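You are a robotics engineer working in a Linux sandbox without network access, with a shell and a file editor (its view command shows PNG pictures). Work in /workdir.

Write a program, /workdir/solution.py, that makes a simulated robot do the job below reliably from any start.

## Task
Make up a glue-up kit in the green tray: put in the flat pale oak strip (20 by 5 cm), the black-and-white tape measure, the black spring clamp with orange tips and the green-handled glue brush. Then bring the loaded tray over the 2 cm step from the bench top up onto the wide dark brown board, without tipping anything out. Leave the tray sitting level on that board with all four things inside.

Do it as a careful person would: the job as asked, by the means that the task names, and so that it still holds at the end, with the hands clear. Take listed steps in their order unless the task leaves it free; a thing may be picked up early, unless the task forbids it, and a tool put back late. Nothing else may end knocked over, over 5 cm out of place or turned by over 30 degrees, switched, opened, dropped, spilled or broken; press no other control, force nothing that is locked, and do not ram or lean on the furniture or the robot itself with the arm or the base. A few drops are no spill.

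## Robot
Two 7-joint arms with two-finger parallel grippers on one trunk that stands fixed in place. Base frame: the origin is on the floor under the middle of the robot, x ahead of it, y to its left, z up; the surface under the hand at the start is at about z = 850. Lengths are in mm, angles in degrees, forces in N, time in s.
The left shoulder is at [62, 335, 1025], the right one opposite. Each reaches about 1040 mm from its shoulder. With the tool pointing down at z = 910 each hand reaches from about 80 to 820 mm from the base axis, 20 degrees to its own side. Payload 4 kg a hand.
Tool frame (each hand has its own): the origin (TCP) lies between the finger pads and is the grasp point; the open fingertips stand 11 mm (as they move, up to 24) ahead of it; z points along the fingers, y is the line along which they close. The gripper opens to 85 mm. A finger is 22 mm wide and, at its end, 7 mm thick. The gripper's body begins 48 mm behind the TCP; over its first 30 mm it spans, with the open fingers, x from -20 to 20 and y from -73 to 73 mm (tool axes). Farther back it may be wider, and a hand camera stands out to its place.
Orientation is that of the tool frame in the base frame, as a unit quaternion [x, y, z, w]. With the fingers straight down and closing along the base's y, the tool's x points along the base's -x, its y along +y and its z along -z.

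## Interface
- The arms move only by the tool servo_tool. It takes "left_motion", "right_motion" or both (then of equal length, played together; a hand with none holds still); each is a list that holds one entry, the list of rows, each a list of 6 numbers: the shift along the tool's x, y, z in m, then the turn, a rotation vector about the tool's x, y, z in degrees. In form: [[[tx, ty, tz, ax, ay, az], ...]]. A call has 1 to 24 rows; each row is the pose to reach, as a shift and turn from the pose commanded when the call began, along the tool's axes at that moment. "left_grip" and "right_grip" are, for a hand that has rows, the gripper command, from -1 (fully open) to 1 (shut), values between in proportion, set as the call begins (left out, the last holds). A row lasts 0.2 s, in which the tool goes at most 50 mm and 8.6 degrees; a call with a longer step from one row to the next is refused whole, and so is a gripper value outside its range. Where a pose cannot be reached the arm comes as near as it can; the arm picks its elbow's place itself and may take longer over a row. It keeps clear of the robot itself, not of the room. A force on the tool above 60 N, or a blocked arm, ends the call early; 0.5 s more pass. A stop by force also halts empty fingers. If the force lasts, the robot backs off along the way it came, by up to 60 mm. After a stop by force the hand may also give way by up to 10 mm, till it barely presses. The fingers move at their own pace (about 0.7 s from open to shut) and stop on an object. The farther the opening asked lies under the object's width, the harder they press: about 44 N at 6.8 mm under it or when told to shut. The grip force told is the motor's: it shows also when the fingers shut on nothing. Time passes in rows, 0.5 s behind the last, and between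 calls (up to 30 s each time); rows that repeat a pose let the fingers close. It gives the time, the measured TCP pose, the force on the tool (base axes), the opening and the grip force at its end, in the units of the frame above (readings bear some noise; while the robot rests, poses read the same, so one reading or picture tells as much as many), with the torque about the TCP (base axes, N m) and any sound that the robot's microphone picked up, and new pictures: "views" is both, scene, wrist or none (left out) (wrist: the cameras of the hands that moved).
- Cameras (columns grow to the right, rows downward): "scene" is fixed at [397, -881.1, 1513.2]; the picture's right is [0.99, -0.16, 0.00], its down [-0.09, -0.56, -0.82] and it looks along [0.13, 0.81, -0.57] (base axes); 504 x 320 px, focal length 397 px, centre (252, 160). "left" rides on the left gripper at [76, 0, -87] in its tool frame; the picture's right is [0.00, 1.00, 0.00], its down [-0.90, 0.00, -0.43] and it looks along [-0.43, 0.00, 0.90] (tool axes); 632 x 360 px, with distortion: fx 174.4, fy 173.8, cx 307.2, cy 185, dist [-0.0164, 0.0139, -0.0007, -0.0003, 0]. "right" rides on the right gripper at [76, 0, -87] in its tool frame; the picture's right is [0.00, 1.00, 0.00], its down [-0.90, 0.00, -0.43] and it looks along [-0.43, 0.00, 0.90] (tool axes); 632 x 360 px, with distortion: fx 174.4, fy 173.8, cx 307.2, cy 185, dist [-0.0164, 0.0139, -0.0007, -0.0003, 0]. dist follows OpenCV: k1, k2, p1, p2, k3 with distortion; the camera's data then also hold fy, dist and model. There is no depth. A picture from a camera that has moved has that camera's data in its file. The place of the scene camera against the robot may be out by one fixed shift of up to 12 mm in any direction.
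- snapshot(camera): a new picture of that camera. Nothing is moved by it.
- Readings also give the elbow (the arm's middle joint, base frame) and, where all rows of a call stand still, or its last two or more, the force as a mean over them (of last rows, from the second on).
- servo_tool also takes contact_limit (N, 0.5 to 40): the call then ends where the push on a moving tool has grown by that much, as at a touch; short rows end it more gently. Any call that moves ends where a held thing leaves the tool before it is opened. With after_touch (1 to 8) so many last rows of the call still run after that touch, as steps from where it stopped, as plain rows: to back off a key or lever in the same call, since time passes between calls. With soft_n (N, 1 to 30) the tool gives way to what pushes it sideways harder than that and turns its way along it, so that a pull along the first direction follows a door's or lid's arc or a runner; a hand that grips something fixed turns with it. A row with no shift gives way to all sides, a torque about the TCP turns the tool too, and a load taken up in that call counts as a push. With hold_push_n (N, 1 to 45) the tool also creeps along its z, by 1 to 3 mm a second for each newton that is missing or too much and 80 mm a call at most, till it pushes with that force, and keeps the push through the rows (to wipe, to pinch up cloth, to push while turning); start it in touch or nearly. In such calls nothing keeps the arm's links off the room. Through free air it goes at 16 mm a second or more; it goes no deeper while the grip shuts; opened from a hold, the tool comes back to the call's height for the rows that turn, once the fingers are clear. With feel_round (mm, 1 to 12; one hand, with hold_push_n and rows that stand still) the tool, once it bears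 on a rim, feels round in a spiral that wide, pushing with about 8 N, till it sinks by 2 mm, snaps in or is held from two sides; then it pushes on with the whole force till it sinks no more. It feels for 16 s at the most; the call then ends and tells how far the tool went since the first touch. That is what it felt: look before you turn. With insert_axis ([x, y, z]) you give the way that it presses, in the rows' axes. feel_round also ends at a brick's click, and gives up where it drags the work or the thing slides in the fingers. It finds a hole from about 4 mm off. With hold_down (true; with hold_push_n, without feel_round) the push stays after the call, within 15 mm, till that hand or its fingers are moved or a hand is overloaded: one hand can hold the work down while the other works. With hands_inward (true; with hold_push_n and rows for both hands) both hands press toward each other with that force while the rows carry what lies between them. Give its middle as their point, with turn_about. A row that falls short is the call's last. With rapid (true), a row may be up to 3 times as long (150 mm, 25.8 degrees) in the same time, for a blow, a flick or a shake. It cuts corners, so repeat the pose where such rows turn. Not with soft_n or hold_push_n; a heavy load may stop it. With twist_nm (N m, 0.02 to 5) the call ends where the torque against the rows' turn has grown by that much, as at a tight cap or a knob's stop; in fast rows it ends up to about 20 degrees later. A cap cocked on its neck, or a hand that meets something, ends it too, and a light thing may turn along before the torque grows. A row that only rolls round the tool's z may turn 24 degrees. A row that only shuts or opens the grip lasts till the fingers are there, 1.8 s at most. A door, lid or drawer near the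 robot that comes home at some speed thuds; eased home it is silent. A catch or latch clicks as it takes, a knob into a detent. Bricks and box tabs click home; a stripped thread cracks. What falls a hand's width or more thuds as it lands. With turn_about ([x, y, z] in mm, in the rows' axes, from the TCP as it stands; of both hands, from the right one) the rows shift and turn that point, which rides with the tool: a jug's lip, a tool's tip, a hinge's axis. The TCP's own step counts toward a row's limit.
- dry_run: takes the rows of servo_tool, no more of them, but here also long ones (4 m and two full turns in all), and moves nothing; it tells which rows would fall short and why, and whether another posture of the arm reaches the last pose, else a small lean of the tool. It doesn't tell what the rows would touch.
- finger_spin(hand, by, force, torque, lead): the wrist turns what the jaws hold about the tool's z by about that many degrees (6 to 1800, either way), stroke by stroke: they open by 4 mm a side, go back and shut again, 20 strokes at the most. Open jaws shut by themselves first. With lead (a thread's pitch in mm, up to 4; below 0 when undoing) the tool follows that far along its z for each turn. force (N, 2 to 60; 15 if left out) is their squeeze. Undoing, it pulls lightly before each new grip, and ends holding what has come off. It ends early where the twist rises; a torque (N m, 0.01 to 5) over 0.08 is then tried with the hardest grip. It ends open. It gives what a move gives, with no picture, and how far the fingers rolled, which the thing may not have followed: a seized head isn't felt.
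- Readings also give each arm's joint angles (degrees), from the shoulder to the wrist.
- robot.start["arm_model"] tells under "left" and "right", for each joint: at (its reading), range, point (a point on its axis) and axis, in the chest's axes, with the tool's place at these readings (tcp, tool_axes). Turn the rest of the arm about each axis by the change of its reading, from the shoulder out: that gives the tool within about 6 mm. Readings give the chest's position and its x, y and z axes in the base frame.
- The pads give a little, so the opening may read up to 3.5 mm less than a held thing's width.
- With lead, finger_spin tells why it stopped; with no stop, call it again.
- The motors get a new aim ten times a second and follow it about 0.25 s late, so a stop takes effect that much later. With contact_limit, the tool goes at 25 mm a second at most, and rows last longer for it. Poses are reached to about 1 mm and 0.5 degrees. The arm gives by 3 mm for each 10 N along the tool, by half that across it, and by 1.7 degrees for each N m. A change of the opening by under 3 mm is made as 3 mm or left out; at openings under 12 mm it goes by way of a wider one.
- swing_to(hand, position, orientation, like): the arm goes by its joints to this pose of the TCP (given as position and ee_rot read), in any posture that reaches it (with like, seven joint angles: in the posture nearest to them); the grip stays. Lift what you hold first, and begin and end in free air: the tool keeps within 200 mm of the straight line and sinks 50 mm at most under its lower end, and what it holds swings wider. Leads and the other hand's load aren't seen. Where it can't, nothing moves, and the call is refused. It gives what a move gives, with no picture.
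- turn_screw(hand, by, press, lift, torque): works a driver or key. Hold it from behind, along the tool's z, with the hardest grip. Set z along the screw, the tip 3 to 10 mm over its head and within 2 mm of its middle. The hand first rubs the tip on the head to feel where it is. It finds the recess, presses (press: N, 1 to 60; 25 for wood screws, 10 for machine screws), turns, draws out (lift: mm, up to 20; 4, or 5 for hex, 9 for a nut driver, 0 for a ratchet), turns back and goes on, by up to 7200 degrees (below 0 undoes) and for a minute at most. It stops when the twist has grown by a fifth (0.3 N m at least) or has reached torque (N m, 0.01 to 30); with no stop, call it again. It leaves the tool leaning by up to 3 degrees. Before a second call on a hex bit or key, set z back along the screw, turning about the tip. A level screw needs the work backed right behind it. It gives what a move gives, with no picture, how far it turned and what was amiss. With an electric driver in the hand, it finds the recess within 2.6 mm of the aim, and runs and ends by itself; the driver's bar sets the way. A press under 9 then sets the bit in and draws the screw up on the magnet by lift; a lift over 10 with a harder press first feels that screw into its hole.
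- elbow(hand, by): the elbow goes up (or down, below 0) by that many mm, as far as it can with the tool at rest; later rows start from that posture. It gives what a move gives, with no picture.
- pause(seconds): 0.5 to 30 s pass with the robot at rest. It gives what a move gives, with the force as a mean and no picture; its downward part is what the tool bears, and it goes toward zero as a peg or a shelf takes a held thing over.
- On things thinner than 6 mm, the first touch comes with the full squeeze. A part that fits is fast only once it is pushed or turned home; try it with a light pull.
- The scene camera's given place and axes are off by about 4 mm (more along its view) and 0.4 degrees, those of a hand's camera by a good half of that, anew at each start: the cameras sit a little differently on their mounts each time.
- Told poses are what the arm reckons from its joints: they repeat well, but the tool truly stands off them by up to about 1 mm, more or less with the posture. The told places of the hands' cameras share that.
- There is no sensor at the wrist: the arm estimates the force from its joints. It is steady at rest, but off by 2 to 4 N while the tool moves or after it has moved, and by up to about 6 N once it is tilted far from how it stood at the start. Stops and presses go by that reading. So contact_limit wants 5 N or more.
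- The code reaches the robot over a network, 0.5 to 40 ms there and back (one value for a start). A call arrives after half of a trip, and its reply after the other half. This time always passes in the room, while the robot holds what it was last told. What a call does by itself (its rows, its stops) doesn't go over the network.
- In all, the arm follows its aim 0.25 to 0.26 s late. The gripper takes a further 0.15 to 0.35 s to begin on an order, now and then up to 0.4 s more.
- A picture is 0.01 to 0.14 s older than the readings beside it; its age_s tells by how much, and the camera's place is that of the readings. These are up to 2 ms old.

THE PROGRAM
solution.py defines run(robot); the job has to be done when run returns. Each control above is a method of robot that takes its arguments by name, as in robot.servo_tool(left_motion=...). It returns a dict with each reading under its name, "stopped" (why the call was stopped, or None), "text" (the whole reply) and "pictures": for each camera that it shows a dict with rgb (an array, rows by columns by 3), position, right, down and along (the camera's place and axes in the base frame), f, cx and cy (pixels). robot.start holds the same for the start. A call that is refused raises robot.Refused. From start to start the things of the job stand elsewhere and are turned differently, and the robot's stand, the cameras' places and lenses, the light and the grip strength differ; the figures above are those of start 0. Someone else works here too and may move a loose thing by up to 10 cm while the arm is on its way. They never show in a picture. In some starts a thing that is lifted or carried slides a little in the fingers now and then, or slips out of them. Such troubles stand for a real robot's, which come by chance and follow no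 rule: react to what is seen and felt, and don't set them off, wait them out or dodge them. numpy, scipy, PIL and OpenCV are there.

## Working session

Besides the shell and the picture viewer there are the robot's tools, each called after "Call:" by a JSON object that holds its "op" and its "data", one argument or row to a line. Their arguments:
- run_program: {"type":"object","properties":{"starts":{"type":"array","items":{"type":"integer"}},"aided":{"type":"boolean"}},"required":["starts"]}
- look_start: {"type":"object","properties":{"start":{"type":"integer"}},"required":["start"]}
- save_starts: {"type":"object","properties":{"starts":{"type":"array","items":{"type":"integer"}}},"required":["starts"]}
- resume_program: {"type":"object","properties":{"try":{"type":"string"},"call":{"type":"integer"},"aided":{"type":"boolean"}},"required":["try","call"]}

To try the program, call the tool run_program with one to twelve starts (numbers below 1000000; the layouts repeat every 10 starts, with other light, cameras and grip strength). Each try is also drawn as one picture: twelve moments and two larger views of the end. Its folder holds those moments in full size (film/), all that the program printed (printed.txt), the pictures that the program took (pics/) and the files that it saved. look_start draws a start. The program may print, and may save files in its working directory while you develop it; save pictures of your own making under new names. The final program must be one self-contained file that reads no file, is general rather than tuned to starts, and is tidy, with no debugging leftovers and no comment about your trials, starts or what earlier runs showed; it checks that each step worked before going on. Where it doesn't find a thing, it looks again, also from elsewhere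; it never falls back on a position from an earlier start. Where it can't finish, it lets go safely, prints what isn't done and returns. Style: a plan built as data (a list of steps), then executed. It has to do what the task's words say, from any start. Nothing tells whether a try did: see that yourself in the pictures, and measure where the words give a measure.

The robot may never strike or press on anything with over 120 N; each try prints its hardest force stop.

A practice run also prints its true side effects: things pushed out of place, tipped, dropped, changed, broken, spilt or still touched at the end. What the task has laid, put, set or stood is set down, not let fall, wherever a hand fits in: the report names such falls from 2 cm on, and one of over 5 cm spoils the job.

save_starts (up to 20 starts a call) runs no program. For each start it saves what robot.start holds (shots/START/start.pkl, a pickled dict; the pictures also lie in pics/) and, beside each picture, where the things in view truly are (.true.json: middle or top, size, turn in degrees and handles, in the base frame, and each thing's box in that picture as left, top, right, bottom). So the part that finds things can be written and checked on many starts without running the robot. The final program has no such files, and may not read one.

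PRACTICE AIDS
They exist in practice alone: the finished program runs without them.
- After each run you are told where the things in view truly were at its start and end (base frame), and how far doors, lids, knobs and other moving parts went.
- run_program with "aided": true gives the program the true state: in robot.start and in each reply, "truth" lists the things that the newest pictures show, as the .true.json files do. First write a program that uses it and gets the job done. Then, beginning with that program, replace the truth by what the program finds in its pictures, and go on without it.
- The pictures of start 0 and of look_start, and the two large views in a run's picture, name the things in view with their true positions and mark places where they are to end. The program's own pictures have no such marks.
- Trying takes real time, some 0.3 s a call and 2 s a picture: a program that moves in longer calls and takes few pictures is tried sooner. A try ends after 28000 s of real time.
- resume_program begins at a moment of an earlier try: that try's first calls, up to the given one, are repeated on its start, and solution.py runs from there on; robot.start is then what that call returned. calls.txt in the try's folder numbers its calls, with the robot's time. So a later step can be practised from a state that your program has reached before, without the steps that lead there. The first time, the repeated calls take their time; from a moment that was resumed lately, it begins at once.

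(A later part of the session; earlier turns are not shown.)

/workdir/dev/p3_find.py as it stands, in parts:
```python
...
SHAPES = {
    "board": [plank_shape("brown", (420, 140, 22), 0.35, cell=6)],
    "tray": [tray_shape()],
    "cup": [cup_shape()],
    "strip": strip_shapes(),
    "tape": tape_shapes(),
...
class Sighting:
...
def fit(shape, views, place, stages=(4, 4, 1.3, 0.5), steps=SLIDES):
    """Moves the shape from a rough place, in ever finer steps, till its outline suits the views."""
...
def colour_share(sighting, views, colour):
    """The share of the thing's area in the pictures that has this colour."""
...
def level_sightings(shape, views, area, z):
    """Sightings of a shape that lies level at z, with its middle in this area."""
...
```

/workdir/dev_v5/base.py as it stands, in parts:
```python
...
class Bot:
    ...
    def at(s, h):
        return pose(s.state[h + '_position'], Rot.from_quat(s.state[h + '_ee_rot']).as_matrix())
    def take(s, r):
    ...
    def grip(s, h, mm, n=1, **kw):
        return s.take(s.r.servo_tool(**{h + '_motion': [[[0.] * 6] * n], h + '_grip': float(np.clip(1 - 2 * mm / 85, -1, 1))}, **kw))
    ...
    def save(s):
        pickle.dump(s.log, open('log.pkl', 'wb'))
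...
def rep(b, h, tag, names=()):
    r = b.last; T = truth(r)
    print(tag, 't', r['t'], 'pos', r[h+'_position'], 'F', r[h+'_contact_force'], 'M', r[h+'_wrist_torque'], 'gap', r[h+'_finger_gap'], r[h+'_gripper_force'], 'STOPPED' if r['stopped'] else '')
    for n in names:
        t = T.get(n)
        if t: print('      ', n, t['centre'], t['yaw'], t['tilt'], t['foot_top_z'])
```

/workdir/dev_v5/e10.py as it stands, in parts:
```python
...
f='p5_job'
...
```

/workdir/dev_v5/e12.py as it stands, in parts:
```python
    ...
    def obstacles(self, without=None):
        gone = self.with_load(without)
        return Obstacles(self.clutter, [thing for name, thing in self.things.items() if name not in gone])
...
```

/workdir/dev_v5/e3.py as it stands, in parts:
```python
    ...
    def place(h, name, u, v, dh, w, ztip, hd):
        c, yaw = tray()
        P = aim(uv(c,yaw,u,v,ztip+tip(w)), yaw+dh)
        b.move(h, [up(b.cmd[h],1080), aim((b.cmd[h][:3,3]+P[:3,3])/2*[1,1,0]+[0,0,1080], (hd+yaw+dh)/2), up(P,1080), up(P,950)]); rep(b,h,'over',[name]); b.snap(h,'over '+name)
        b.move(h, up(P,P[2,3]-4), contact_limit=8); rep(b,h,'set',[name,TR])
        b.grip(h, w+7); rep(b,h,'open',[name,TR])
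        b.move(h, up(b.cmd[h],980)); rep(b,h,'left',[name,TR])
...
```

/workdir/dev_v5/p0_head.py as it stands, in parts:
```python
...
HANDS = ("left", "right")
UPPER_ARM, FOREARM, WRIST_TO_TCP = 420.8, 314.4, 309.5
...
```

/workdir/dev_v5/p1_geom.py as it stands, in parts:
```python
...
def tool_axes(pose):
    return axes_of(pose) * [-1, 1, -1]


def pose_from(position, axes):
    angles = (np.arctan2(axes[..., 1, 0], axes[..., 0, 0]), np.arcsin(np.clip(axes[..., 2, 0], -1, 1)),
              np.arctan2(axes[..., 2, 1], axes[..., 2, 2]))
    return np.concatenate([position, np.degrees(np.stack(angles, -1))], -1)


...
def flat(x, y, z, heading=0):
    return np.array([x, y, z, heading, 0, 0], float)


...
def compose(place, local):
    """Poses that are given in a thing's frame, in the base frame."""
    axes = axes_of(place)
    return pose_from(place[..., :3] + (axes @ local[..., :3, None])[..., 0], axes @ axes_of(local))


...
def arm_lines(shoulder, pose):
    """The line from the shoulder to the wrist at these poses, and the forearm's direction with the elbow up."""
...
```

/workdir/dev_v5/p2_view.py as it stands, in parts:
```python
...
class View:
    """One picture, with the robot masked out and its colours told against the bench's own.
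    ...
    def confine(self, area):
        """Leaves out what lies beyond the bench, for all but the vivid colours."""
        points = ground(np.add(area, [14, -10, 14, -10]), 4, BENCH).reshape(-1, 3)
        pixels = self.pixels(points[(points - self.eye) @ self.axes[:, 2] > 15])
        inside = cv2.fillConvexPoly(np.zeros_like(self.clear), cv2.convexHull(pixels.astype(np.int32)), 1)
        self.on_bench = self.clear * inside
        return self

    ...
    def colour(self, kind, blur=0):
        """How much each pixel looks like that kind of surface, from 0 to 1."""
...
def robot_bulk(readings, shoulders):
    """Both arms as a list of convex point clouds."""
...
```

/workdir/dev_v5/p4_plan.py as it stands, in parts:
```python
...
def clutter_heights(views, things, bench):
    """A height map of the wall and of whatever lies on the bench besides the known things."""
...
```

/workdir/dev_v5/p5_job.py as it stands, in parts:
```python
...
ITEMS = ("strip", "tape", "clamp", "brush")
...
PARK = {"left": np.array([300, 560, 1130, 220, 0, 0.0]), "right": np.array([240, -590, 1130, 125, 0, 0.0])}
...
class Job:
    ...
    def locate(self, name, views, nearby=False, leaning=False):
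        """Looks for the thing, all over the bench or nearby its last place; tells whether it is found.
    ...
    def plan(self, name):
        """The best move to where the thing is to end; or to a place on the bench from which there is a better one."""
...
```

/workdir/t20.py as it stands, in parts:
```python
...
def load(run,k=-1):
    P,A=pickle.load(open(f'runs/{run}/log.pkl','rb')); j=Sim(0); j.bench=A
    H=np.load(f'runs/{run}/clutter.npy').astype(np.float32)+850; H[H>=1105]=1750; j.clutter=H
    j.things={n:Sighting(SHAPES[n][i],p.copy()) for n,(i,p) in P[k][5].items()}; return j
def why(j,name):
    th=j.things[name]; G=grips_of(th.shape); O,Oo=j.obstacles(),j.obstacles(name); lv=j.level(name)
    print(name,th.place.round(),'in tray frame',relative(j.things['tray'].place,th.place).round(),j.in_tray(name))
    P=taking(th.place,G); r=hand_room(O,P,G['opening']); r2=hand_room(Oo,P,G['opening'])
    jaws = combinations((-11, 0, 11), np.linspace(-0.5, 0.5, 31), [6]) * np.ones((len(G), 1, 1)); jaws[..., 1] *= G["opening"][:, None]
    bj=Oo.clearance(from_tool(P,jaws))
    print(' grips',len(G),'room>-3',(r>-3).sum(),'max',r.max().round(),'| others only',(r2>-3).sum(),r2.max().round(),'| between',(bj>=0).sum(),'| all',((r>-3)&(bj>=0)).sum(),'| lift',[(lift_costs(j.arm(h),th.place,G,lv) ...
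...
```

View /workdir/v/ends.png

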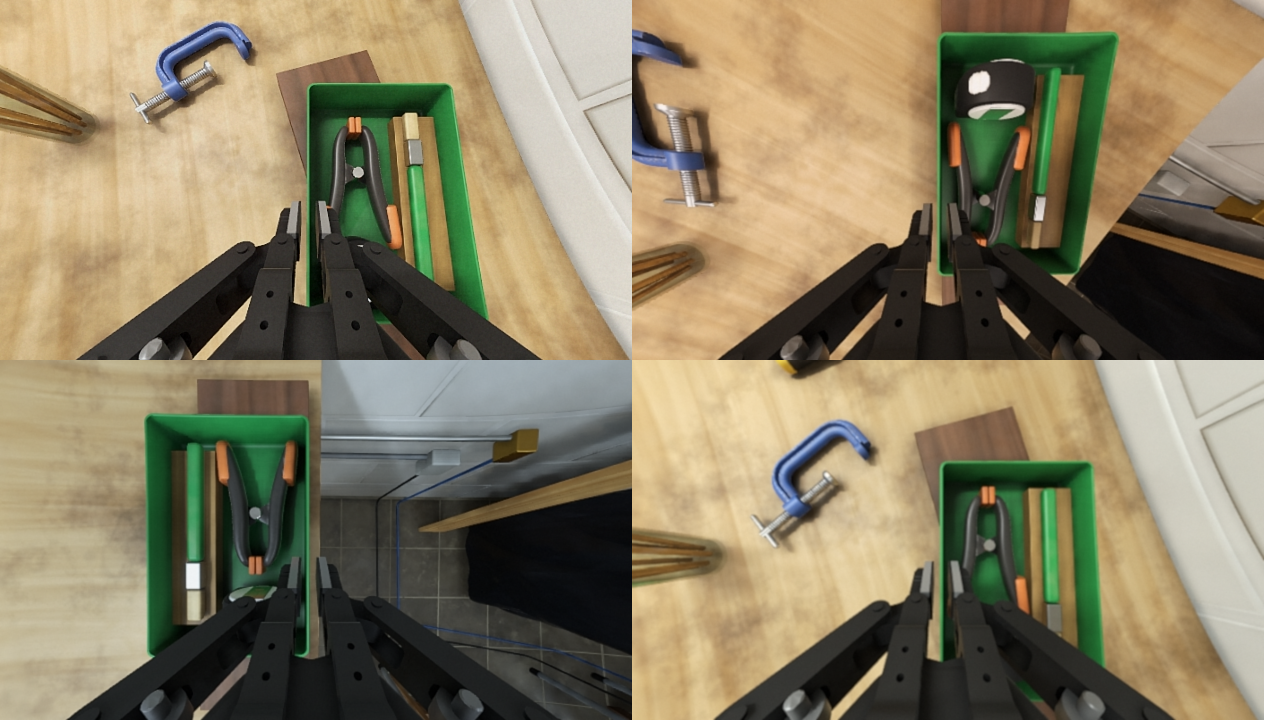

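Call:
{"op": "run_program", "data": {
  "starts": [120450,230561,340672,450783,560894,670905,780016,890127,901238,12349,555554,666665],
  "aided": false
}}

```text
start 120450: the program ran to its end; ended at 284 s after 146 calls; force stops 0; side effects: none; picture: runs/048_start120450/film.png
truly, at the start (base frame, mm): oak offcut middle [599.0, 201.0, 859.0], turned 5.0 degrees; green order tray middle [390.0, -154.0, 875.0], turned -1.0 degrees; glue brush middle [444.0, 323.0, 856.0], turned -166.0 degrees; spring clamp middle [299.0, 115.0, 862.0], turned -103.0 degrees; tape measure middle [735.0, -44.0, 883.0], turned 168.0 degrees; short walnut board middle [850.0, -275.0, 861.0], turned -160.0 degrees; pencil middle [430.0, 62.0, 928.0], turned 120.0 degrees; pencil middle [416.0, 39.0, 928.0], turned 180.0 degrees; pencil middle [458.0, 62.0, 928.0], turned 60.0 degrees; pencil middle [430.0, 16.0, 928.0], turned -120.0 degrees; pencil middle [472.0, 39.0, 928.0], turned 0.0 degrees; pencil middle [458.0, 16.0, 928.0], turned -60.0 degrees; pencil cup middle [444.0, 39.0, 893.0], turned 0.0 degrees; g clamp middle [620.0, 100.0, 863.0], turned 25.0 degrees
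truly, at the end (base frame, mm): oak offcut middle [873.0, -320.0, 885.0], turned 28.0 degrees; green order tray middle [851.0, -273.0, 897.0], turned -152.0 degrees; glue brush middle [869.0, -315.0, 900.0], turned 28.0 degrees; spring clamp middle [860.0, -268.0, 888.0], turned -154.0 degrees; tape measure middle [762.0, -302.0, 909.0], turned -63.0 degrees; short walnut board middle [850.0, -275.0, 861.0], turned -160.0 degrees
Done: the tray stands on the board with all four things in it.

start 230561: the program ran to its end; ended at 299 s after 148 calls; force stops 0; side effects: none; picture: runs/048_start230561/film.png
truly, at the start (base frame, mm): oak offcut middle [630.0, 277.0, 859.0], turned 5.0 degrees; green order tray middle [577.0, -211.0, 875.0], turned 95.0 degrees; glue brush middle [428.0, 377.0, 856.0], turned -62.0 degrees; spring clamp middle [309.0, 39.0, 862.0], turned -171.0 degrees; tape measure middle [711.0, -17.0, 883.0], turned 33.0 degrees; short walnut board middle [862.0, -70.0, 861.0], turned -85.0 degrees; pencil middle [460.0, 138.0, 928.0], turned 120.0 degrees; pencil middle [446.0, 115.0, 928.0], turned 180.0 degrees; pencil middle [488.0, 138.0, 928.0], turned 60.0 degrees; pencil middle [460.0, 92.0, 928.0], turned -120.0 degrees; pencil middle [502.0, 115.0, 928.0], turned 0.0 degrees; pencil middle [488.0, 92.0, 928.0], turned -60.0 degrees; pencil cup middle [474.0, 115.0, 893.0], turned 0.0 degrees; g clamp middle [650.0, 176.0, 863.0], turned 25.0 degrees
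truly, at the end (base frame, mm): oak offcut middle [914.0, -74.0, 885.0], turned 80.0 degrees; green order tray middle [862.0, -66.0, 897.0], turned -100.0 degrees; glue brush middle [903.0, -77.0, 900.0], turned -100.0 degrees; spring clamp middle [864.0, -41.0, 888.0], turned -107.0 degrees; tape measure middle [826.0, -137.0, 909.0], turned 170.0 degrees; short walnut board middle [862.0, -70.0, 861.0], turned -85.0 degrees
Done: the tray stands on the board with all four things in it.

start 340672: the program ran to its end; ended at 287 s after 146 calls; force stops 0; side effects: none; picture: runs/048_start340672/film.png
truly, at the start (base frame, mm): oak offcut middle [630.0, 96.0, 859.0], turned 5.0 degrees; green order tray middle [616.0, -343.0, 875.0], turned 149.0 degrees; glue brush middle [406.0, 217.0, 856.0], turned 132.0 degrees; spring clamp middle [360.0, -12.0, 862.0], turned -100.0 degrees; tape measure middle [682.0, -138.0, 883.0], turned -158.0 degrees; short walnut board middle [950.0, -155.0, 861.0], turned 89.0 degrees; pencil middle [460.0, -43.0, 928.0], turned 120.0 degrees; pencil middle [446.0, -66.0, 928.0], turned 180.0 degrees; pencil middle [488.0, -43.0, 928.0], turned 60.0 degrees; pencil middle [460.0, -89.0, 928.0], turned -120.0 degrees; pencil middle [488.0, -89.0, 928.0], turned -60.0 degrees; pencil middle [502.0, -66.0, 928.0], turned 0.0 degrees; pencil cup middle [474.0, -66.0, 893.0], turned 0.0 degrees
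truly, at the end (base frame, mm): oak offcut middle [894.0, -136.0, 885.0], turned 66.0 degrees; green order tray middle [941.0, -157.0, 897.0], turned -114.0 degrees; glue brush middle [894.0, -143.0, 900.0], turned 65.0 degrees; spring clamp middle [994.0, -152.0, 888.0], turned -120.0 degrees; tape measure middle [931.0, -238.0, 909.0], turned 155.0 degrees; short walnut board middle [950.0, -155.0, 861.0], turned 89.0 degrees
Done: the tray stands on the board with all four things in it.

start 450783: the program ran to its end; ended at 279 s after 148 calls; force stops 0; side effects: none; picture: runs/048_start450783/film.png
truly, at the start (base frame, mm): oak offcut middle [541.0, 443.0, 859.0], turned 102.0 degrees; green order tray middle [527.0, -178.0, 875.0], turned -73.0 degrees; glue brush middle [417.0, 400.0, 856.0], turned 66.0 degrees; spring clamp middle [337.0, 86.0, 862.0], turned 138.0 degrees; tape measure middle [758.0, 30.0, 883.0], turned 88.0 degrees; short walnut board middle [921.0, -41.0, 861.0], turned -101.0 degrees; pencil middle [460.0, 130.0, 928.0], turned 120.0 degrees; pencil middle [446.0, 107.0, 928.0], turned 180.0 degrees; pencil middle [488.0, 130.0, 928.0], turned 60.0 degrees; pencil middle [460.0, 84.0, 928.0], turned -120.0 degrees; pencil middle [502.0, 107.0, 928.0], turned 0.0 degrees; pencil middle [488.0, 84.0, 928.0], turned -60.0 degrees; pencil cup middle [474.0, 107.0, 893.0], turned 0.0 degrees; g clamp middle [650.0, 168.0, 863.0], turned 25.0 degrees
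truly, at the end (base frame, mm): oak offcut middle [973.0, -55.0, 885.0], turned 64.0 degrees; green order tray middle [927.0, -31.0, 897.0], turned -116.0 degrees; glue brush middle [962.0, -57.0, 900.0], turned -116.0 degrees; spring clamp middle [922.0, -39.0, 888.0], turned -118.0 degrees; tape measure middle [955.0, 59.0, 909.0], turned -27.0 degrees; short walnut board middle [921.0, -41.0, 861.0], turned -101.0 degrees
Done: the tray stands on the board with all four things in it.

start 560894: the program ran to its end; ended at 516 s after 240 calls; force stops 0; side effects: none; picture: runs/048_start560894/film.png
truly, at the start (base frame, mm): oak offcut middle [572.0, 360.0, 859.0], turned -105.0 degrees; green order tray middle [361.0, -323.0, 875.0], turned 103.0 degrees; glue brush middle [345.0, 199.0, 856.0], turned -179.0 degrees; spring clamp middle [318.0, -47.0, 862.0], turned 164.0 degrees; tape measure middle [532.0, -117.0, 883.0], turned 88.0 degrees; short walnut board middle [843.0, -365.0, 861.0], turned -179.0 degrees; pencil middle [463.0, 12.0, 928.0], turned 120.0 degrees; pencil middle [449.0, -11.0, 928.0], turned 180.0 degrees; pencil middle [491.0, 12.0, 928.0], turned 60.0 degrees; pencil middle [463.0, -34.0, 928.0], turned -120.0 degrees; pencil middle [505.0, -11.0, 928.0], turned 0.0 degrees; pencil middle [491.0, -34.0, 928.0], turned -60.0 degrees; pencil cup middle [477.0, -11.0, 893.0], turned 0.0 degrees; g clamp middle [653.0, 50.0, 863.0], turned 25.0 degrees
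truly, at the end (base frame, mm): oak offcut middle [498.0, -298.0, 871.0], turned -120.0 degrees; green order tray middle [541.0, -323.0, 888.0], turned 61.0 degrees; glue brush middle [502.0, -299.0, 887.0], turned 63.0 degrees; spring clamp middle [593.0, -328.0, 885.0], turned -119.0 degrees; tape measure middle [511.0, -394.0, 897.0], turned 150.0 degrees; short walnut board middle [843.0, -365.0, 861.0], turned -179.0 degrees
Setback while trying to put the glue brush in the tray: stopped in row 8 (right hand): the held thing left the tool; the commanded pose is now the measured one
Setback while trying to bring the tray up onto the board: stopped in row 17 (right hand): the held thing left the tool; the commanded pose is now the measured one
Setback while trying to bring the tray up onto the board: neither hand can bring the tray to its place
Setback while trying to bring the tray up onto the board: neither hand can bring the tray to its place
Setback while trying to bring the tray up onto the board: neither hand can bring the tray to its place
Setback while trying to bring the tray up onto the board: neither hand can bring the tray to its place
Setback while trying to bring the tray up onto the board: neither hand can bring the tray to its place
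Setback while trying to bring the tray up onto the board: neither hand can bring the tray to its place
Not done: bring the tray up onto the board
Not done: take the hands clear and look at the result

start 670905: the program ran to its end; ended at 354 s after 179 calls; force stops 0; side effects: none; picture: runs/048_start670905/film.png
truly, at the start (base frame, mm): oak offcut middle [575.0, 372.0, 859.0], turned 90.0 degrees; green order tray middle [381.0, -197.0, 875.0], turned 106.0 degrees; glue brush middle [374.0, 329.0, 856.0], turned -152.0 degrees; spring clamp middle [312.0, 153.0, 862.0], turned 55.0 degrees; tape measure middle [588.0, -70.0, 883.0], turned -127.0 degrees; short walnut board middle [843.0, -208.0, 861.0], turned -105.0 degrees; pencil middle [510.0, 113.0, 928.0], turned 120.0 degrees; pencil middle [496.0, 90.0, 928.0], turned 180.0 degrees; pencil middle [538.0, 113.0, 928.0], turned 60.0 degrees; pencil middle [510.0, 67.0, 928.0], turned -120.0 degrees; pencil middle [552.0, 90.0, 928.0], turned 0.0 degrees; pencil middle [538.0, 67.0, 928.0], turned -60.0 degrees; pencil cup middle [524.0, 90.0, 893.0], turned 0.0 degrees; g clamp middle [700.0, 150.0, 863.0], turned 25.0 degrees
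truly, at the end (base frame, mm): oak offcut middle [900.0, -215.0, 885.0], turned 72.0 degrees; green order tray middle [853.0, -200.0, 897.0], turned 73.0 degrees; glue brush middle [903.0, -205.0, 900.0], turned 75.0 degrees; spring clamp middle [803.0, -217.0, 888.0], turned 70.0 degrees; tape measure middle [866.0, -117.0, 909.0], turned 161.0 degrees; short walnut board middle [843.0, -208.0, 861.0], turned -105.0 degrees
Setback while trying to bring the tray up onto the board: stopped in row 5 (right hand): the held thing left the tool; the commanded pose is now the measured one
Done: the tray stands on the board with all four things in it.

start 780016: the program ran to its end; ended at 396 s after 197 calls; force stops 0; side effects: none; picture: runs/048_start780016/film.png
truly, at the start (base frame, mm): oak offcut middle [680.0, 272.0, 859.0], turned 5.0 degrees; green order tray middle [435.0, -234.0, 875.0], turned -117.0 degrees; glue brush middle [382.0, 269.0, 856.0], turned 43.0 degrees; spring clamp middle [265.0, 106.0, 864.0], turned -63.0 degrees; tape measure middle [582.0, -3.0, 883.0], turned 4.0 degrees; short walnut board middle [908.0, -163.0, 861.0], turned 11.0 degrees; pencil middle [510.0, 88.0, 928.0], turned -120.0 degrees; pencil middle [538.0, 88.0, 928.0], turned -60.0 degrees; pencil middle [496.0, 111.0, 928.0], turned 180.0 degrees; pencil middle [552.0, 111.0, 928.0], turned 0.0 degrees; pencil middle [510.0, 134.0, 928.0], turned 120.0 degrees; pencil cup middle [524.0, 111.0, 893.0], turned 0.0 degrees; pencil middle [538.0, 134.0, 928.0], turned 60.0 degrees
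truly, at the end (base frame, mm): oak offcut middle [919.0, -214.0, 885.0], turned 12.0 degrees; green order tray middle [910.0, -164.0, 897.0], turned 12.0 degrees; glue brush middle [915.0, -220.0, 900.0], turned -169.0 degrees; spring clamp middle [942.0, -158.0, 888.0], turned -170.0 degrees; tape measure middle [825.0, -171.0, 909.0], turned -77.0 degrees; short walnut board middle [908.0, -163.0, 861.0], turned 11.0 degrees
Setback while trying to bring the tray up onto the board: stopped in row 5 (right hand): the held thing left the tool; the commanded pose is now the measured one
Setback while trying to bring the tray up onto the board: stopped in row 5 (right hand): the held thing left the tool; the commanded pose is now the measured one
Done: the tray stands on the board with all four things in it.

start 890127: the program ran to its end; ended at 399 s after 200 calls; force stops 0; side effects: none; picture: runs/048_start890127/film.png
truly, at the start (base frame, mm): oak offcut middle [630.0, 316.0, 859.0], turned 102.0 degrees; green order tray middle [450.0, -274.0, 875.0], turned 97.0 degrees; glue brush middle [417.0, 321.0, 856.0], turned 148.0 degrees; spring clamp middle [379.0, 107.0, 862.0], turned 33.0 degrees; tape measure middle [654.0, -110.0, 883.0], turned -7.0 degrees; short walnut board middle [888.0, -234.0, 861.0], turned 112.0 degrees; pencil middle [496.0, 50.0, 928.0], turned 180.0 degrees; pencil middle [510.0, 73.0, 928.0], turned 120.0 degrees; pencil middle [510.0, 27.0, 928.0], turned -120.0 degrees; pencil middle [538.0, 73.0, 928.0], turned 60.0 degrees; pencil middle [538.0, 27.0, 928.0], turned -60.0 degrees; pencil middle [552.0, 50.0, 928.0], turned 0.0 degrees; pencil cup middle [524.0, 50.0, 893.0], turned 0.0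 degrees
truly, at the end (base frame, mm): oak offcut middle [931.0, -205.0, 885.0], turned -60.0 degrees; green order tray middle [888.0, -234.0, 897.0], turned -59.0 degrees; glue brush middle [935.0, -207.0, 900.0], turned -56.0 degrees; spring clamp middle [856.0, -288.0, 888.0], turned 124.0 degrees; tape measure middle [840.0, -171.0, 909.0], turned -147.0 degrees; short walnut board middle [888.0, -234.0, 861.0], turned 112.0 degrees
Setback while trying to bring the tray up onto the board: stopped in row 5 (right hand): the held thing left the tool; the commanded pose is now the measured one
Setback while trying to bring the tray up onto the board: stopped in row 5 (right hand): the held thing left the tool; the commanded pose is now the measured one
Done: the tray stands on the board with all four things in it.

start 901238: the program ran to its end; ended at 339 s after 172 calls; force stops 0; side effects: none; picture: runs/048_start901238/film.png
truly, at the start (base frame, mm): oak offcut middle [630.0, 192.0, 859.0], turned 5.0 degrees; green order tray middle [372.0, -146.0, 875.0], turned 92.0 degrees; glue brush middle [494.0, 267.0, 856.0], turned 5.0 degrees; spring clamp middle [347.0, 159.0, 862.0], turned 129.0 degrees; tape measure middle [605.0, -66.0, 883.0], turned 56.0 degrees; short walnut board middle [870.0, -109.0, 861.0], turned 88.0 degrees; pencil middle [460.0, 53.0, 928.0], turned 120.0 degrees; pencil middle [488.0, 53.0, 928.0], turned 60.0 degrees; pencil middle [446.0, 30.0, 928.0], turned 180.0 degrees; pencil middle [502.0, 30.0, 928.0], turned 0.0 degrees; pencil middle [460.0, 7.0, 928.0], turned -120.0 degrees; pencil middle [488.0, 7.0, 928.0], turned -60.0 degrees; pencil cup middle [474.0, 30.0, 893.0], turned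 0.0 degrees; g clamp middle [650.0, 91.0, 863.0], turned 25.0 degrees
truly, at the end (base frame, mm): oak offcut middle [918.0, -126.0, 885.0], turned -107.0 degrees; green order tray middle [869.0, -109.0, 897.0], turned -107.0 degrees; glue brush middle [915.0, -120.0, 900.0], turned 73.0 degrees; spring clamp middle [820.0, -126.0, 888.0], turned 71.0 degrees; tape measure middle [868.0, -30.0, 909.0], turned 162.0 degrees; short walnut board middle [870.0, -109.0, 861.0], turned 88.0 degrees
Setback while trying to put the spring clamp in the tray: a finger met something on the way to the clamp
Done: the tray stands on the board with all four things in it.

start 12349: the program ran to its end; ended at 267 s after 143 calls; force stops 0; side effects: none; picture: runs/048_start12349/film.png
truly, at the start (base frame, mm): oak offcut middle [630.0, 190.0, 859.0], turned 5.0 degrees; green order tray middle [398.0, -217.0, 875.0], turned 27.0 degrees; glue brush middle [330.0, 322.0, 856.0], turned 179.0 degrees; spring clamp middle [265.0, 159.0, 862.0], turned 52.0 degrees; tape measure middle [624.0, -62.0, 883.0], turned 30.0 degrees; short walnut board middle [812.0, -288.0, 861.0], turned -150.0 degrees; pencil middle [460.0, 52.0, 928.0], turned 120.0 degrees; pencil middle [488.0, 52.0, 928.0], turned 60.0 degrees; pencil middle [446.0, 29.0, 928.0], turned 180.0 degrees; pencil middle [502.0, 29.0, 928.0], turned 0.0 degrees; pencil middle [460.0, 6.0, 928.0], turned -120.0 degrees; pencil middle [488.0, 6.0, 928.0], turned -60.0 degrees; pencil cup middle [474.0, 29.0, 893.0], turned 0.0 degrees; g clamp middle [650.0, 90.0, 863.0], turned 25.0 degrees
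truly, at the end (base frame, mm): oak offcut middle [834.0, -345.0, 885.0], turned -152.0 degrees; green order tray middle [815.0, -297.0, 897.0], turned 28.0 degrees; glue brush middle [823.0, -334.0, 900.0], turned 28.0 degrees; spring clamp middle [844.0, -279.0, 888.0], turned -155.0 degrees; tape measure middle [736.0, -312.0, 909.0], turned -62.0 degrees; short walnut board middle [812.0, -288.0, 861.0], turned -150.0 degrees
Done: the tray stands on the board with all four things in it.

start 555554: the program ran to its end; ended at 276 s after 146 calls; force stops 0; side effects: none; picture: runs/048_start555554/film.png
truly, at the start (base frame, mm): oak offcut middle [572.0, 360.0, 859.0], turned -105.0 degrees; green order tray middle [361.0, -323.0, 875.0], turned 103.0 degrees; glue brush middle [345.0, 199.0, 856.0], turned -179.0 degrees; spring clamp middle [318.0, -47.0, 862.0], turned 164.0 degrees; tape measure middle [532.0, -117.0, 883.0], turned 88.0 degrees; short walnut board middle [843.0, -365.0, 861.0], turned -179.0 degrees; pencil middle [463.0, 12.0, 928.0], turned 120.0 degrees; pencil middle [491.0, 12.0, 928.0], turned 60.0 degrees; pencil middle [449.0, -11.0, 928.0], turned 180.0 degrees; pencil middle [505.0, -11.0, 928.0], turned 0.0 degrees; pencil middle [463.0, -34.0, 928.0], turned -120.0 degrees; pencil middle [491.0, -34.0, 928.0], turned -60.0 degrees; pencil cup middle [477.0, -11.0, 893.0], turned 0.0 degrees; g clamp middle [653.0, 50.0, 863.0], turned 25.0 degrees
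truly, at the end (base frame, mm): oak offcut middle [836.0, -416.0, 885.0], turned -179.0 degrees; green order tray middle [834.0, -365.0, 897.0], turned 2.0 degrees; glue brush middle [837.0, -407.0, 900.0], turned 1.0 degrees; spring clamp middle [810.0, -364.0, 888.0], turned -175.0 degrees; tape measure middle [910.0, -336.0, 909.0], turned 92.0 degrees; short walnut board middle [843.0, -365.0, 861.0], turned -179.0 degrees
Done: the tray stands on the board with all four things in it.

start 666665: the program ran to its end; ended at 459 s after 243 calls; force stops 0; side effects: none; picture: runs/048_start666665/film.png
truly, at the start (base frame, mm): oak offcut middle [575.0, 372.0, 859.0], turned 90.0 degrees; green order tray middle [381.0, -197.0, 875.0], turned 106.0 degrees; glue brush middle [374.0, 329.0, 856.0], turned -152.0 degrees; spring clamp middle [312.0, 153.0, 862.0], turned 55.0 degrees; tape measure middle [588.0, -70.0, 883.0], turned -127.0 degrees; short walnut board middle [843.0, -208.0, 861.0], turned -105.0 degrees; pencil middle [510.0, 67.0, 928.0], turned -120.0 degrees; pencil middle [496.0, 90.0, 928.0], turned 180.0 degrees; pencil middle [510.0, 113.0, 928.0], turned 120.0 degrees; pencil middle [538.0, 67.0, 928.0], turned -60.0 degrees; pencil middle [538.0, 113.0, 928.0], turned 60.0 degrees; pencil middle [552.0, 90.0, 928.0], turned 0.0 degrees; pencil cup middle [524.0, 90.0, 893.0], turned 0.0 degrees
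truly, at the end (base frame, mm): oak offcut middle [897.0, -215.0, 885.0], turned -105.0 degrees; green order tray middle [847.0, -203.0, 897.0], turned -105.0 degrees; glue brush middle [891.0, -210.0, 900.0], turned -105.0 degrees; spring clamp middle [808.0, -170.0, 888.0], turned 77.0 degrees; tape measure middle [815.0, -281.0, 892.0], turned 165.0 degrees; short walnut board middle [843.0, -208.0, 861.0], turned -105.0 degrees
Setback while trying to put the tape measure in the tray: stopped in row 7 (right hand): the held thing left the tool; the commanded pose is now the measured one
Setback while trying to put the tape measure in the tray: stopped in row 1 (right hand): the held thing left the tool; the commanded pose is now the measured one
Setback while trying to put the tape measure in the tray: the tape is not between the fingers as planned
Done: the tray stands on the board with all four things in it.
```

View /workdir/runs/048_start560894/film.png

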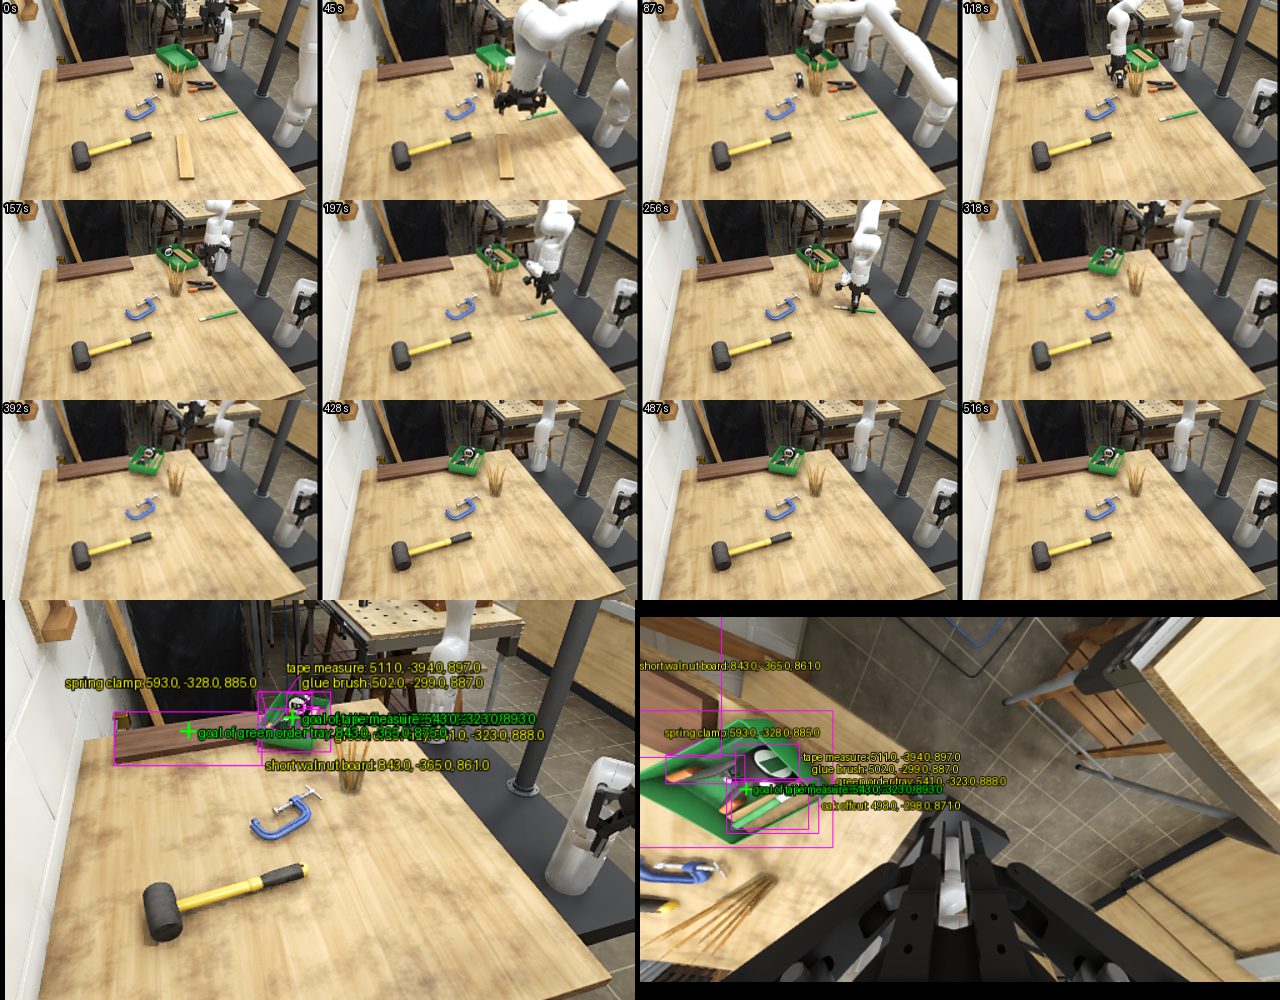

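```bash
cd /workdir && sed -n 140,185p runs/048_start560894/calls.txt | tr '\n' ';'; echo; ls runs/048_start560894/pics | grep png | tr '\n' ' ' | cut -c700-2000; cat t20.py; cat /tmp/res.py
```

```text
140 267.8 s servo_tool;141 272.1 s servo_tool;142 273.7 s servo_tool;143 275.6 s servo_tool;144 276.5 s servo_tool;145 276.5 s snapshot;146 276.6 s snapshot;147 280.7 s servo_tool;148 291.6 s swing_to;149 293.1 s servo_tool;150 294.5 s servo_tool;151 294.6 s snapshot;152 294.6 s snapshot;153 295.5 s servo_tool;154 298.8 s servo_tool;155 298.8 s snapshot;156 298.9 s snapshot;157 300.8 s servo_tool;158 302.4 s servo_tool;159 306.2 s servo_tool;160 307.3 s servo_tool;161 308.9 s servo_tool;162 309.8 s servo_tool;163 311.2 s servo_tool;164 317.8 s swing_to;165 317.8 s snapshot;166 320.5 s swing_to;167 320.6 s snapshot;168 324.2 s swing_to;169 327.5 s swing_to;170 327.5 s snapshot;171 330.2 s swing_to;172 330.2 s snapshot;173 332.9 s swing_to;174 333.0 s snapshot;175 354.1 s swing_to;176 354.1 s snapshot;177 356.8 s swing_to;178 356.8 s snapshot;179 359.7 s swing_to;180 364.2 s swing_to;181 364.2 s snapshot;182 366.9 s swing_to;183 366.9 s snapshot;184 370.6 s swing_to;185 370.6 s snapshot;
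.png 167_right.png 168_scene.png 174_right.png 175_scene.png 178_right.png 179_scene.png 189_right.png 191_right.png 194_left.png 196_left.png 198_scene.png 201_left.png 203_left.png 206_right.png 208_right.png 210_scene.png 212_left.png 214_left.png 218_right.png 220_right.png 222_scene.png 224_left.png 226_left.png 230_right.png 232_right.png 234_scene.png 236_left.png 238_left.png 242_right.png 244_right.png 246_scene.png 248_left.png 250_left.png 253_right.png 256_right.png 258_scene.png 260_left.png 262_left.png 265_right.png 267_right.png 270_scene.png 
# why no grip? loads the last state of a logged run
from t4 import *
def load(run,k=-1):
    P,A=pickle.load(open(f'runs/{run}/log.pkl','rb')); j=Sim(0); j.bench=A
    H=np.load(f'runs/{run}/clutter.npy').astype(np.float32)+850; H[H>=1105]=1750; j.clutter=H
    j.things={n:Sighting(SHAPES[n][i],p.copy()) for n,(i,p) in P[k][5].items()}; return j
def why(j,name):
    th=j.things[name]; G=grips_of(th.shape); O,Oo=j.obstacles(),j.obstacles(name); lv=j.level(name)
    print(name,th.place.round(),'in tray frame',relative(j.things['tray'].place,th.place).round(),j.in_tray(name))
    P=taking(th.place,G); r=hand_room(O,P,G['opening']); r2=hand_room(Oo,P,G['opening'])
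    jaws = combinations((-11, 0, 11), np.linspace(-0.5, 0.5, 31), [6]) * np.ones((len(G), 1, 1)); jaws[..., 1] *= G["opening"][:, None]
    bj=Oo.clearance(from_tool(P,jaws))
    print(' grips',len(G),'room>-3',(r>-3).sum(),'max',r.max().round(),'| others only',(r2>-3).sum(),r2.max().round(),'| between',(bj>=0).sum(),'| all',((r>-3)&(bj>=0)).sum(),'| lift',[(lift_costs(j.arm(h),th.place,G,lv)<np.inf).sum() for h in HANDS], 'picks',[(j.pick_costs(name,h,G)<np.inf).sum() for h in HANDS])
if __name__=='__main__':
    for run,name in (('033_start231','clamp'),('033_start248','clamp'),('033_start242','clamp')): why(load(run),name)
    for run,name in (('033_start231','clamp'),('033_start248','clamp')):
        j=load(run); j.fallen.add(name); t0=time.time()
        try: m=j.plan(name); print(m.hand,m.cost,m.grip['pose'].round(),m.goal.round(),m.final,taking(j.things[name].place,m.grip).round(),time.time()-t0)
        except Setback as e: print(e,time.time()-t0)
_init3=Rig.__init__
def _i(self,robot):
    robot.start.setdefault('chest position',[0,0,1025]); robot.start['pictures'].setdefault('scene',{'rgb':np.zeros(3)}); _init3(self,robot)
Rig.__init__=_i
_sv=Job.survey
def _sv2(self):
    if self.clutter is None:
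        self.fallen|=set(FALLEN)
        low=min(HANDS,key=lambda h:self.rig.gap(h))
        for n in FALLEN: self.things[n]=Sighting(SHAPES[n][0],flat(*self.rig.pose(low)[:2],850,self.rig.pose(low)[3]))
        for h in HANDS: self.rise(h); self.rig.grip(h,85)
    _sv(self)
PLAN[0].act=_sv2
```

```bash
cd /workdir && cat t4.py | head -40; cat runs/048_start560894/pics/189_right.json; echo; ls runs/048_start560894/pics | head -12; ls -d runs/04[35]_*4
```

```text
# offline planning with a stand-in robot that reaches every pose
from vdev import *
import sys, vdev
store=pickle.load(open('v/store.pkl','rb'))
class Fake:
    shoulders=SH
    def __init__(s): s.p={h:PARK[h].copy() for h in HANDS}; s.g={h:85 for h in HANDS}; s.width=None; s.notes=[]
    def pose(s,h): p=s.p[h].copy(); p[3]=wrap(p[3]); return p
    def gap(s,h): return s.g[h]
    def grip(s,h,o): s.g[h]=min(85,o) if o>0 or s.width is None else s.width
    def swing(s,h,p):
        m=reach_margin(SH[h],p)
        if m<0: s.notes.append(f'swing{m:.0f}')
        s.p[h]=np.array(p,float)
    def move(s,h,way,step=34,touch=None):
        way=np.array([s.p[h],*way],float); way[:,3]=np.unwrap(way[:,3],period=360)
        if touch and abs(way[-1][2]-s.goalz+30)<1e-6: way[-1][2]+=30
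        m=reach_margin(SH[h],subdivide(way,20,5)).min()
        if m<-1: s.notes.append(f'move{m:.0f}{h[0]}{way[0].round()[:5]}{way[-1].round()[:5]}')
        s.p[h]=way[-1]; return False
class Sim(Job):
    def __init__(s,i,jit=None):
        A,H,T=store[i]; s.rig=Fake(); s.rig.goalz=0; s.bench,s.clutter=A,H; s.things={n:Sighting(SHAPES[n][k],flat(*p)) for n,(k,p) in T.items()}
        s.surveyed=True; s.reviewed=False; s.out=set(); s.held=None; s.misses={h:[] for h in HANDS}; s.trying=None; s.fallen=set(); s.txt=[]
    def look(s,*a): return True
    def review(s): s.park_all(); s.reviewed=True
    def grasp(s,m):
        s.rig.width=m.grip['width']; th=s.things[m.name]; O=s.obstacles()
        p=compose(th.place,m.grip['pose']); s.room=hand_room(O,p[None],np.array([m.grip['opening']]))[0]; s.m0=reach_margin(SH[m.hand],p); super().grasp(m); s.rig.width=None
    def set_down(s,m):
        p=compose(m.goal,m.grip['pose']); s.rig.goalz=p[2]; g=m.grip['pose']; O=s.obstacles(m.name)
        ref=s.things['board' if m.name=='tray' else 'tray'].place
        I=lambda x:','.join(f'{v:.0f}' for v in x)
        s.txt.append(f"{m.name:5} {m.hand[0]} c{m.cost:.0f} g({I(g[[0,1,3,4]])}) o{m.grip['opening']-m.grip['width']:.0f} r{s.room:.0f} m{s.m0:.0f}/{reach_margin(SH[m.hand],p):.0f} ->{'' if m.final else 'RELAY'}({I(relative(ref,m.goal) [:4] if m.final else m.goal[:4])}) r{hand_room(O,p[None],np.array([m.grip['width']+8]))[0]:.0f}/{O.clearance(from_thing(raised(m.goal,1),s.things[m.name].shape.sole)):.0f} {' '.join(s.rig.notes)}"); s.rig.notes=[]
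        super().set_down(m)
    def push_aside(s,n):
        super().push_aside(n); t=s.things['tray'].place; l=relative(t,s.things[n].place); a=ASIDE[n][0]; l[a]=np.sign(l[a])*(51 if a else 82); s.things[n].place=compose(t,l); s.rig.notes.append('pushed '+n)
ROUTES=[]
_route=vdev.route
def _r(sh,a,b,bulk,O,sag,bench):
{"position": [403.0, -199.5, 1212.0], "right": [0.0036, -1.0, 0.0034], "down": [-0.9999, -0.0035, 0.0138], "along": [-0.0138, -0.0034, -0.9999], "f": 174.4, "cx": 307.2, "cy": 185.0, "fy": 173.8, "dist": [-0.0164, 0.0139, -0.0007, -0.0003, 0], "model": "radial", "age_s": 0.039}
000_left.json
000_left.png
000_right.json
000_right.png
000_scene.json
000_scene.png
003_left.json
003_left.png
005_left.json
005_left.png
010_right.json
010_right.png
runs/043_start284
runs/045_start294
```

```bash
cd /workdir && cat > t35.py <<'EOF'
# state from the saved pictures of a clean run
from t20 import *
import json,glob
from PIL import Image
def pic_view(f):
    d=json.load(open(f+'.json')); d['rgb']=np.array(Image.open(f+'.png').convert('RGB'))
    R={}
    for h in HANDS:
        p=PARK[h]
        if f.endswith(h):
            r,dn,al=(np.array(d[k]) for k in('right','down','along')); x=-0.90*dn-0.43*al; z=-0.43*dn+0.9*al; x/=np.linalg.norm(x); z=np.cross(x,r); A=np.stack([x,r,z],1)
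            p=pose_from(np.array(d['position'])-A@[76,0,-87],A*[-1,1,-1])
        line,fore=arm_lines(SH[h],p)
        R.update({h+'_position':p[:3],h+'_ee_rot':Rotation.from_matrix(tool_axes(p)).as_quat(),h+'_finger_gap':10 if h=='right' else 60,h+'_elbow':SH[h]+line-FOREARM*fore})
    return View(d,robot_bulk(R,SH))
if __name__=='__main__':
    j=load('045_start294'); D='runs/048_start560894/pics/'
    vs=[pic_view(D+n).confine(j.bench) for n in('189_right','191_right','194_left','196_left','198_scene')]
    print(j.bench,{n:s.place.round() for n,s in j.things.items()})
    j.things={n:s for n,s in j.things.items() if n in('board','cup')}; j.things['tray']=Sighting(SHAPES['tray'][0],flat(541,-323,850,61))
    for n in('board','tray',*ITEMS):
        if n in ITEMS: j.things[n]=Sighting(SHAPES[n][0],{'strip':flat(498,-298,862,-120),'brush':flat(502,-299,881,63),'clamp':compose(flat(593,-328,873,-119),flat(0,-21.5,0)),'tape':flat(511,-394,864,150)}[n])
        ok=j.locate(n,vs,leaning=n=='tray') or j.locate(n,vs,leaning=True); s=j.things[n]; print(n,ok,s.place.round(),round(s.quality,2))
    pickle.dump({n:(SHAPES[n].index(s.shape),s.place) for n,s in j.things.items()},open('/tmp/st.pkl','wb'))
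    why(j,'tray')
    try: m=j.plan('tray'); print(m.hand,m.cost,m.grip['pose'].round(),m.goal.round(),m.final)
    except Setback as e: print(e)
    j.clutter=clutter_heights(vs,j.things,j.bench); why(j,'tray')
    try: m=j.plan('tray'); print(m.hand,m.cost,m.grip['pose'].round(),m.goal.round(),m.final)
    except Setback as e: print(e)
    H=j.obstacles().heights; cv2.imwrite('v/h.png',cv2.resize(np.uint8(np.clip((H-850)*2,0,255))[::-1],None,fx=1.3,fy=1.3,interpolation=0))
EOF
python3 t35.py
```

```text
[ 230. 1160. -445.  610.] {'tray': array([ 852., -364.,  872.,    1.,    0.,    0.]), 'board': array([ 853., -365.,  850.,    1.,    0.,    0.]), 'cup': array([479.,  -8., 850.,   1.,   0.,   0.]), 'strip': array([ 852., -417.,  876.,    0.,    0.,    0.]), 'tape': array([ 780., -331.,  876.,   55.,    0.,    0.]), 'clamp': array([ 881., -344.,  876., -179.,    0.,    0.]), 'brush': array([ 852., -408.,  894., -179.,    0.,    0.])}
board True [ 808. -339.  910.   -3.   -2.   14.] 0.36
tray True [ 547. -325.  865.   60.    1.   -4.] 0.58
strip True [ 501. -298.  862. -121.    0.    0.] 0.34
tape True [ 515. -396.  864.  153.    0.    0.] 0.42
clamp True [ 577. -319.  873. -120.    0.    0.] 0.28
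brush True [ 505. -302.  881.   63.    0.    0.] 0.44
tray [ 547. -325.  865.   60.    1.   -4.] in tray frame [ 0.  0.  0.  0. -0.  0.] True
 grips 1728 room>-3 336 max 3.0 | others only 864 110.0 | between 864 | all 336 | lift [np.int64(334), np.int64(1634)] picks [np.int64(140), np.int64(333)]
neither hand can bring the tray to its place
tray [ 547. -325.  865.   60.    1.   -4.] in tray frame [ 0.  0.  0.  0. -0.  0.] True
 grips 1728 room>-3 336 max 3.0 | others only 864 110.0 | between 864 | all 336 | lift [np.int64(334), np.int64(1634)] picks [np.int64(140), np.int64(333)]
neither hand can bring the tray to its place
```

```bash
cd /workdir && cat > t36.py <<'EOF'
from t35 import *
j=load('045_start294'); D='runs/048_start560894/pics/'; sh=SHAPES['board'][0]
T=flat(843,-365,850,1); tray=Sighting(SHAPES['tray'][0],np.array([545,-325,863,60,1,-9.]))
for names in (('003_left','005_left','010_right','012_right','014_scene'),('189_right','191_right','194_left','196_left','198_scene'),('201_left','203_left','206_right','208_right','210_scene')):
    try: vs=[pic_view(D+n).confine(j.bench) for n in names]
    except FileNotFoundError as e: print(e); continue
    s=fit(sh,vs,T,(1.3,.5)); print(s.place.round(),round(s.quality,2),round(s.seen,1),'brown',colour_share(s,vs,'brown'),[round(colour_share(s,[v],'brown'),2) for v in vs],[round(fit(sh,[v],T,(1.3,.5)).quality,2) for v in vs],[v.usable for v in vs])
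    print([(f.place.round().tolist(),round(f.quality,2)) for f in level_sightings(sh,vs,j.bench,850)])
ims=[np.array(Image.open(D+n+'.png').convert('RGB')) for n in('191_right','198_scene')]
vs=[pic_view(D+n).confine(j.bench) for n in('191_right','198_scene')]
W=np.zeros((720,1136,3),np.uint8); W[:360,:632]=ims[0]; W[:320,632:]=ims[1]
W[360:,:632]=(255*vs[0].colour('brown')*vs[0].on_bench)[...,None]*[1,1,1]+(1-vs[0].on_bench)[...,None]*[0,0,120]; W[360:680,632:]=(255*vs[1].colour('brown')*vs[1].on_bench)[...,None]*[1,1,1]+(1-vs[1].on_bench)[...,None]*[0,0,120]
Image.fromarray(W).save('v/m.png')
EOF
ls runs/048_start560894/pics | grep png | head -12 | tr '\n' ' '; python3 t36.py
```

```text
000_left.png 000_right.png 000_scene.png 003_left.png 005_left.png 010_right.png 012_right.png 015_scene.png 020_left.png 021_scene.png 024_left.png 025_scene.png [Errno 2] No such file or directory: 'runs/048_start560894/pics/014_scene.json'
[ 846. -366.  850.    1.    0.    0.] 0.33 1.9 brown 0.7479657 [np.float32(0.5), np.float32(0.91), np.float32(0.0), np.float32(0.09), np.float32(0.68)] [np.float64(0.16), np.float64(0.4), np.float64(0.0), np.float64(0.04), np.float64(0.45)] [True, True, True, True, True]
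[([846.0, -368.0, 850.0, 2.0, 0.0, 0.0], np.float64(0.33)), ([917.0, -362.0, 850.0, 2.0, 0.0, 0.0], np.float64(0.17)), ([788.0, -365.0, 850.0, -0.0, 0.0, 0.0], np.float64(0.15))]
[ 846. -366.  850.    1.    0.    0.] 0.33 1.9 brown 0.75471413 [np.float32(0.0), np.float32(0.21), np.float32(0.51), np.float32(0.93), np.float32(0.68)] [np.float64(0.0), np.float64(0.11), np.float64(0.18), np.float64(0.4), np.float64(0.45)] [True, True, True, True, True]
[([846.0, -366.0, 850.0, 1.0, 0.0, 0.0], np.float64(0.33)), ([914.0, -360.0, 850.0, 1.0, 0.0, 0.0], np.float64(0.16)), ([803.0, -363.0, 850.0, 2.0, 0.0, 0.0], np.float64(0.19))]
```

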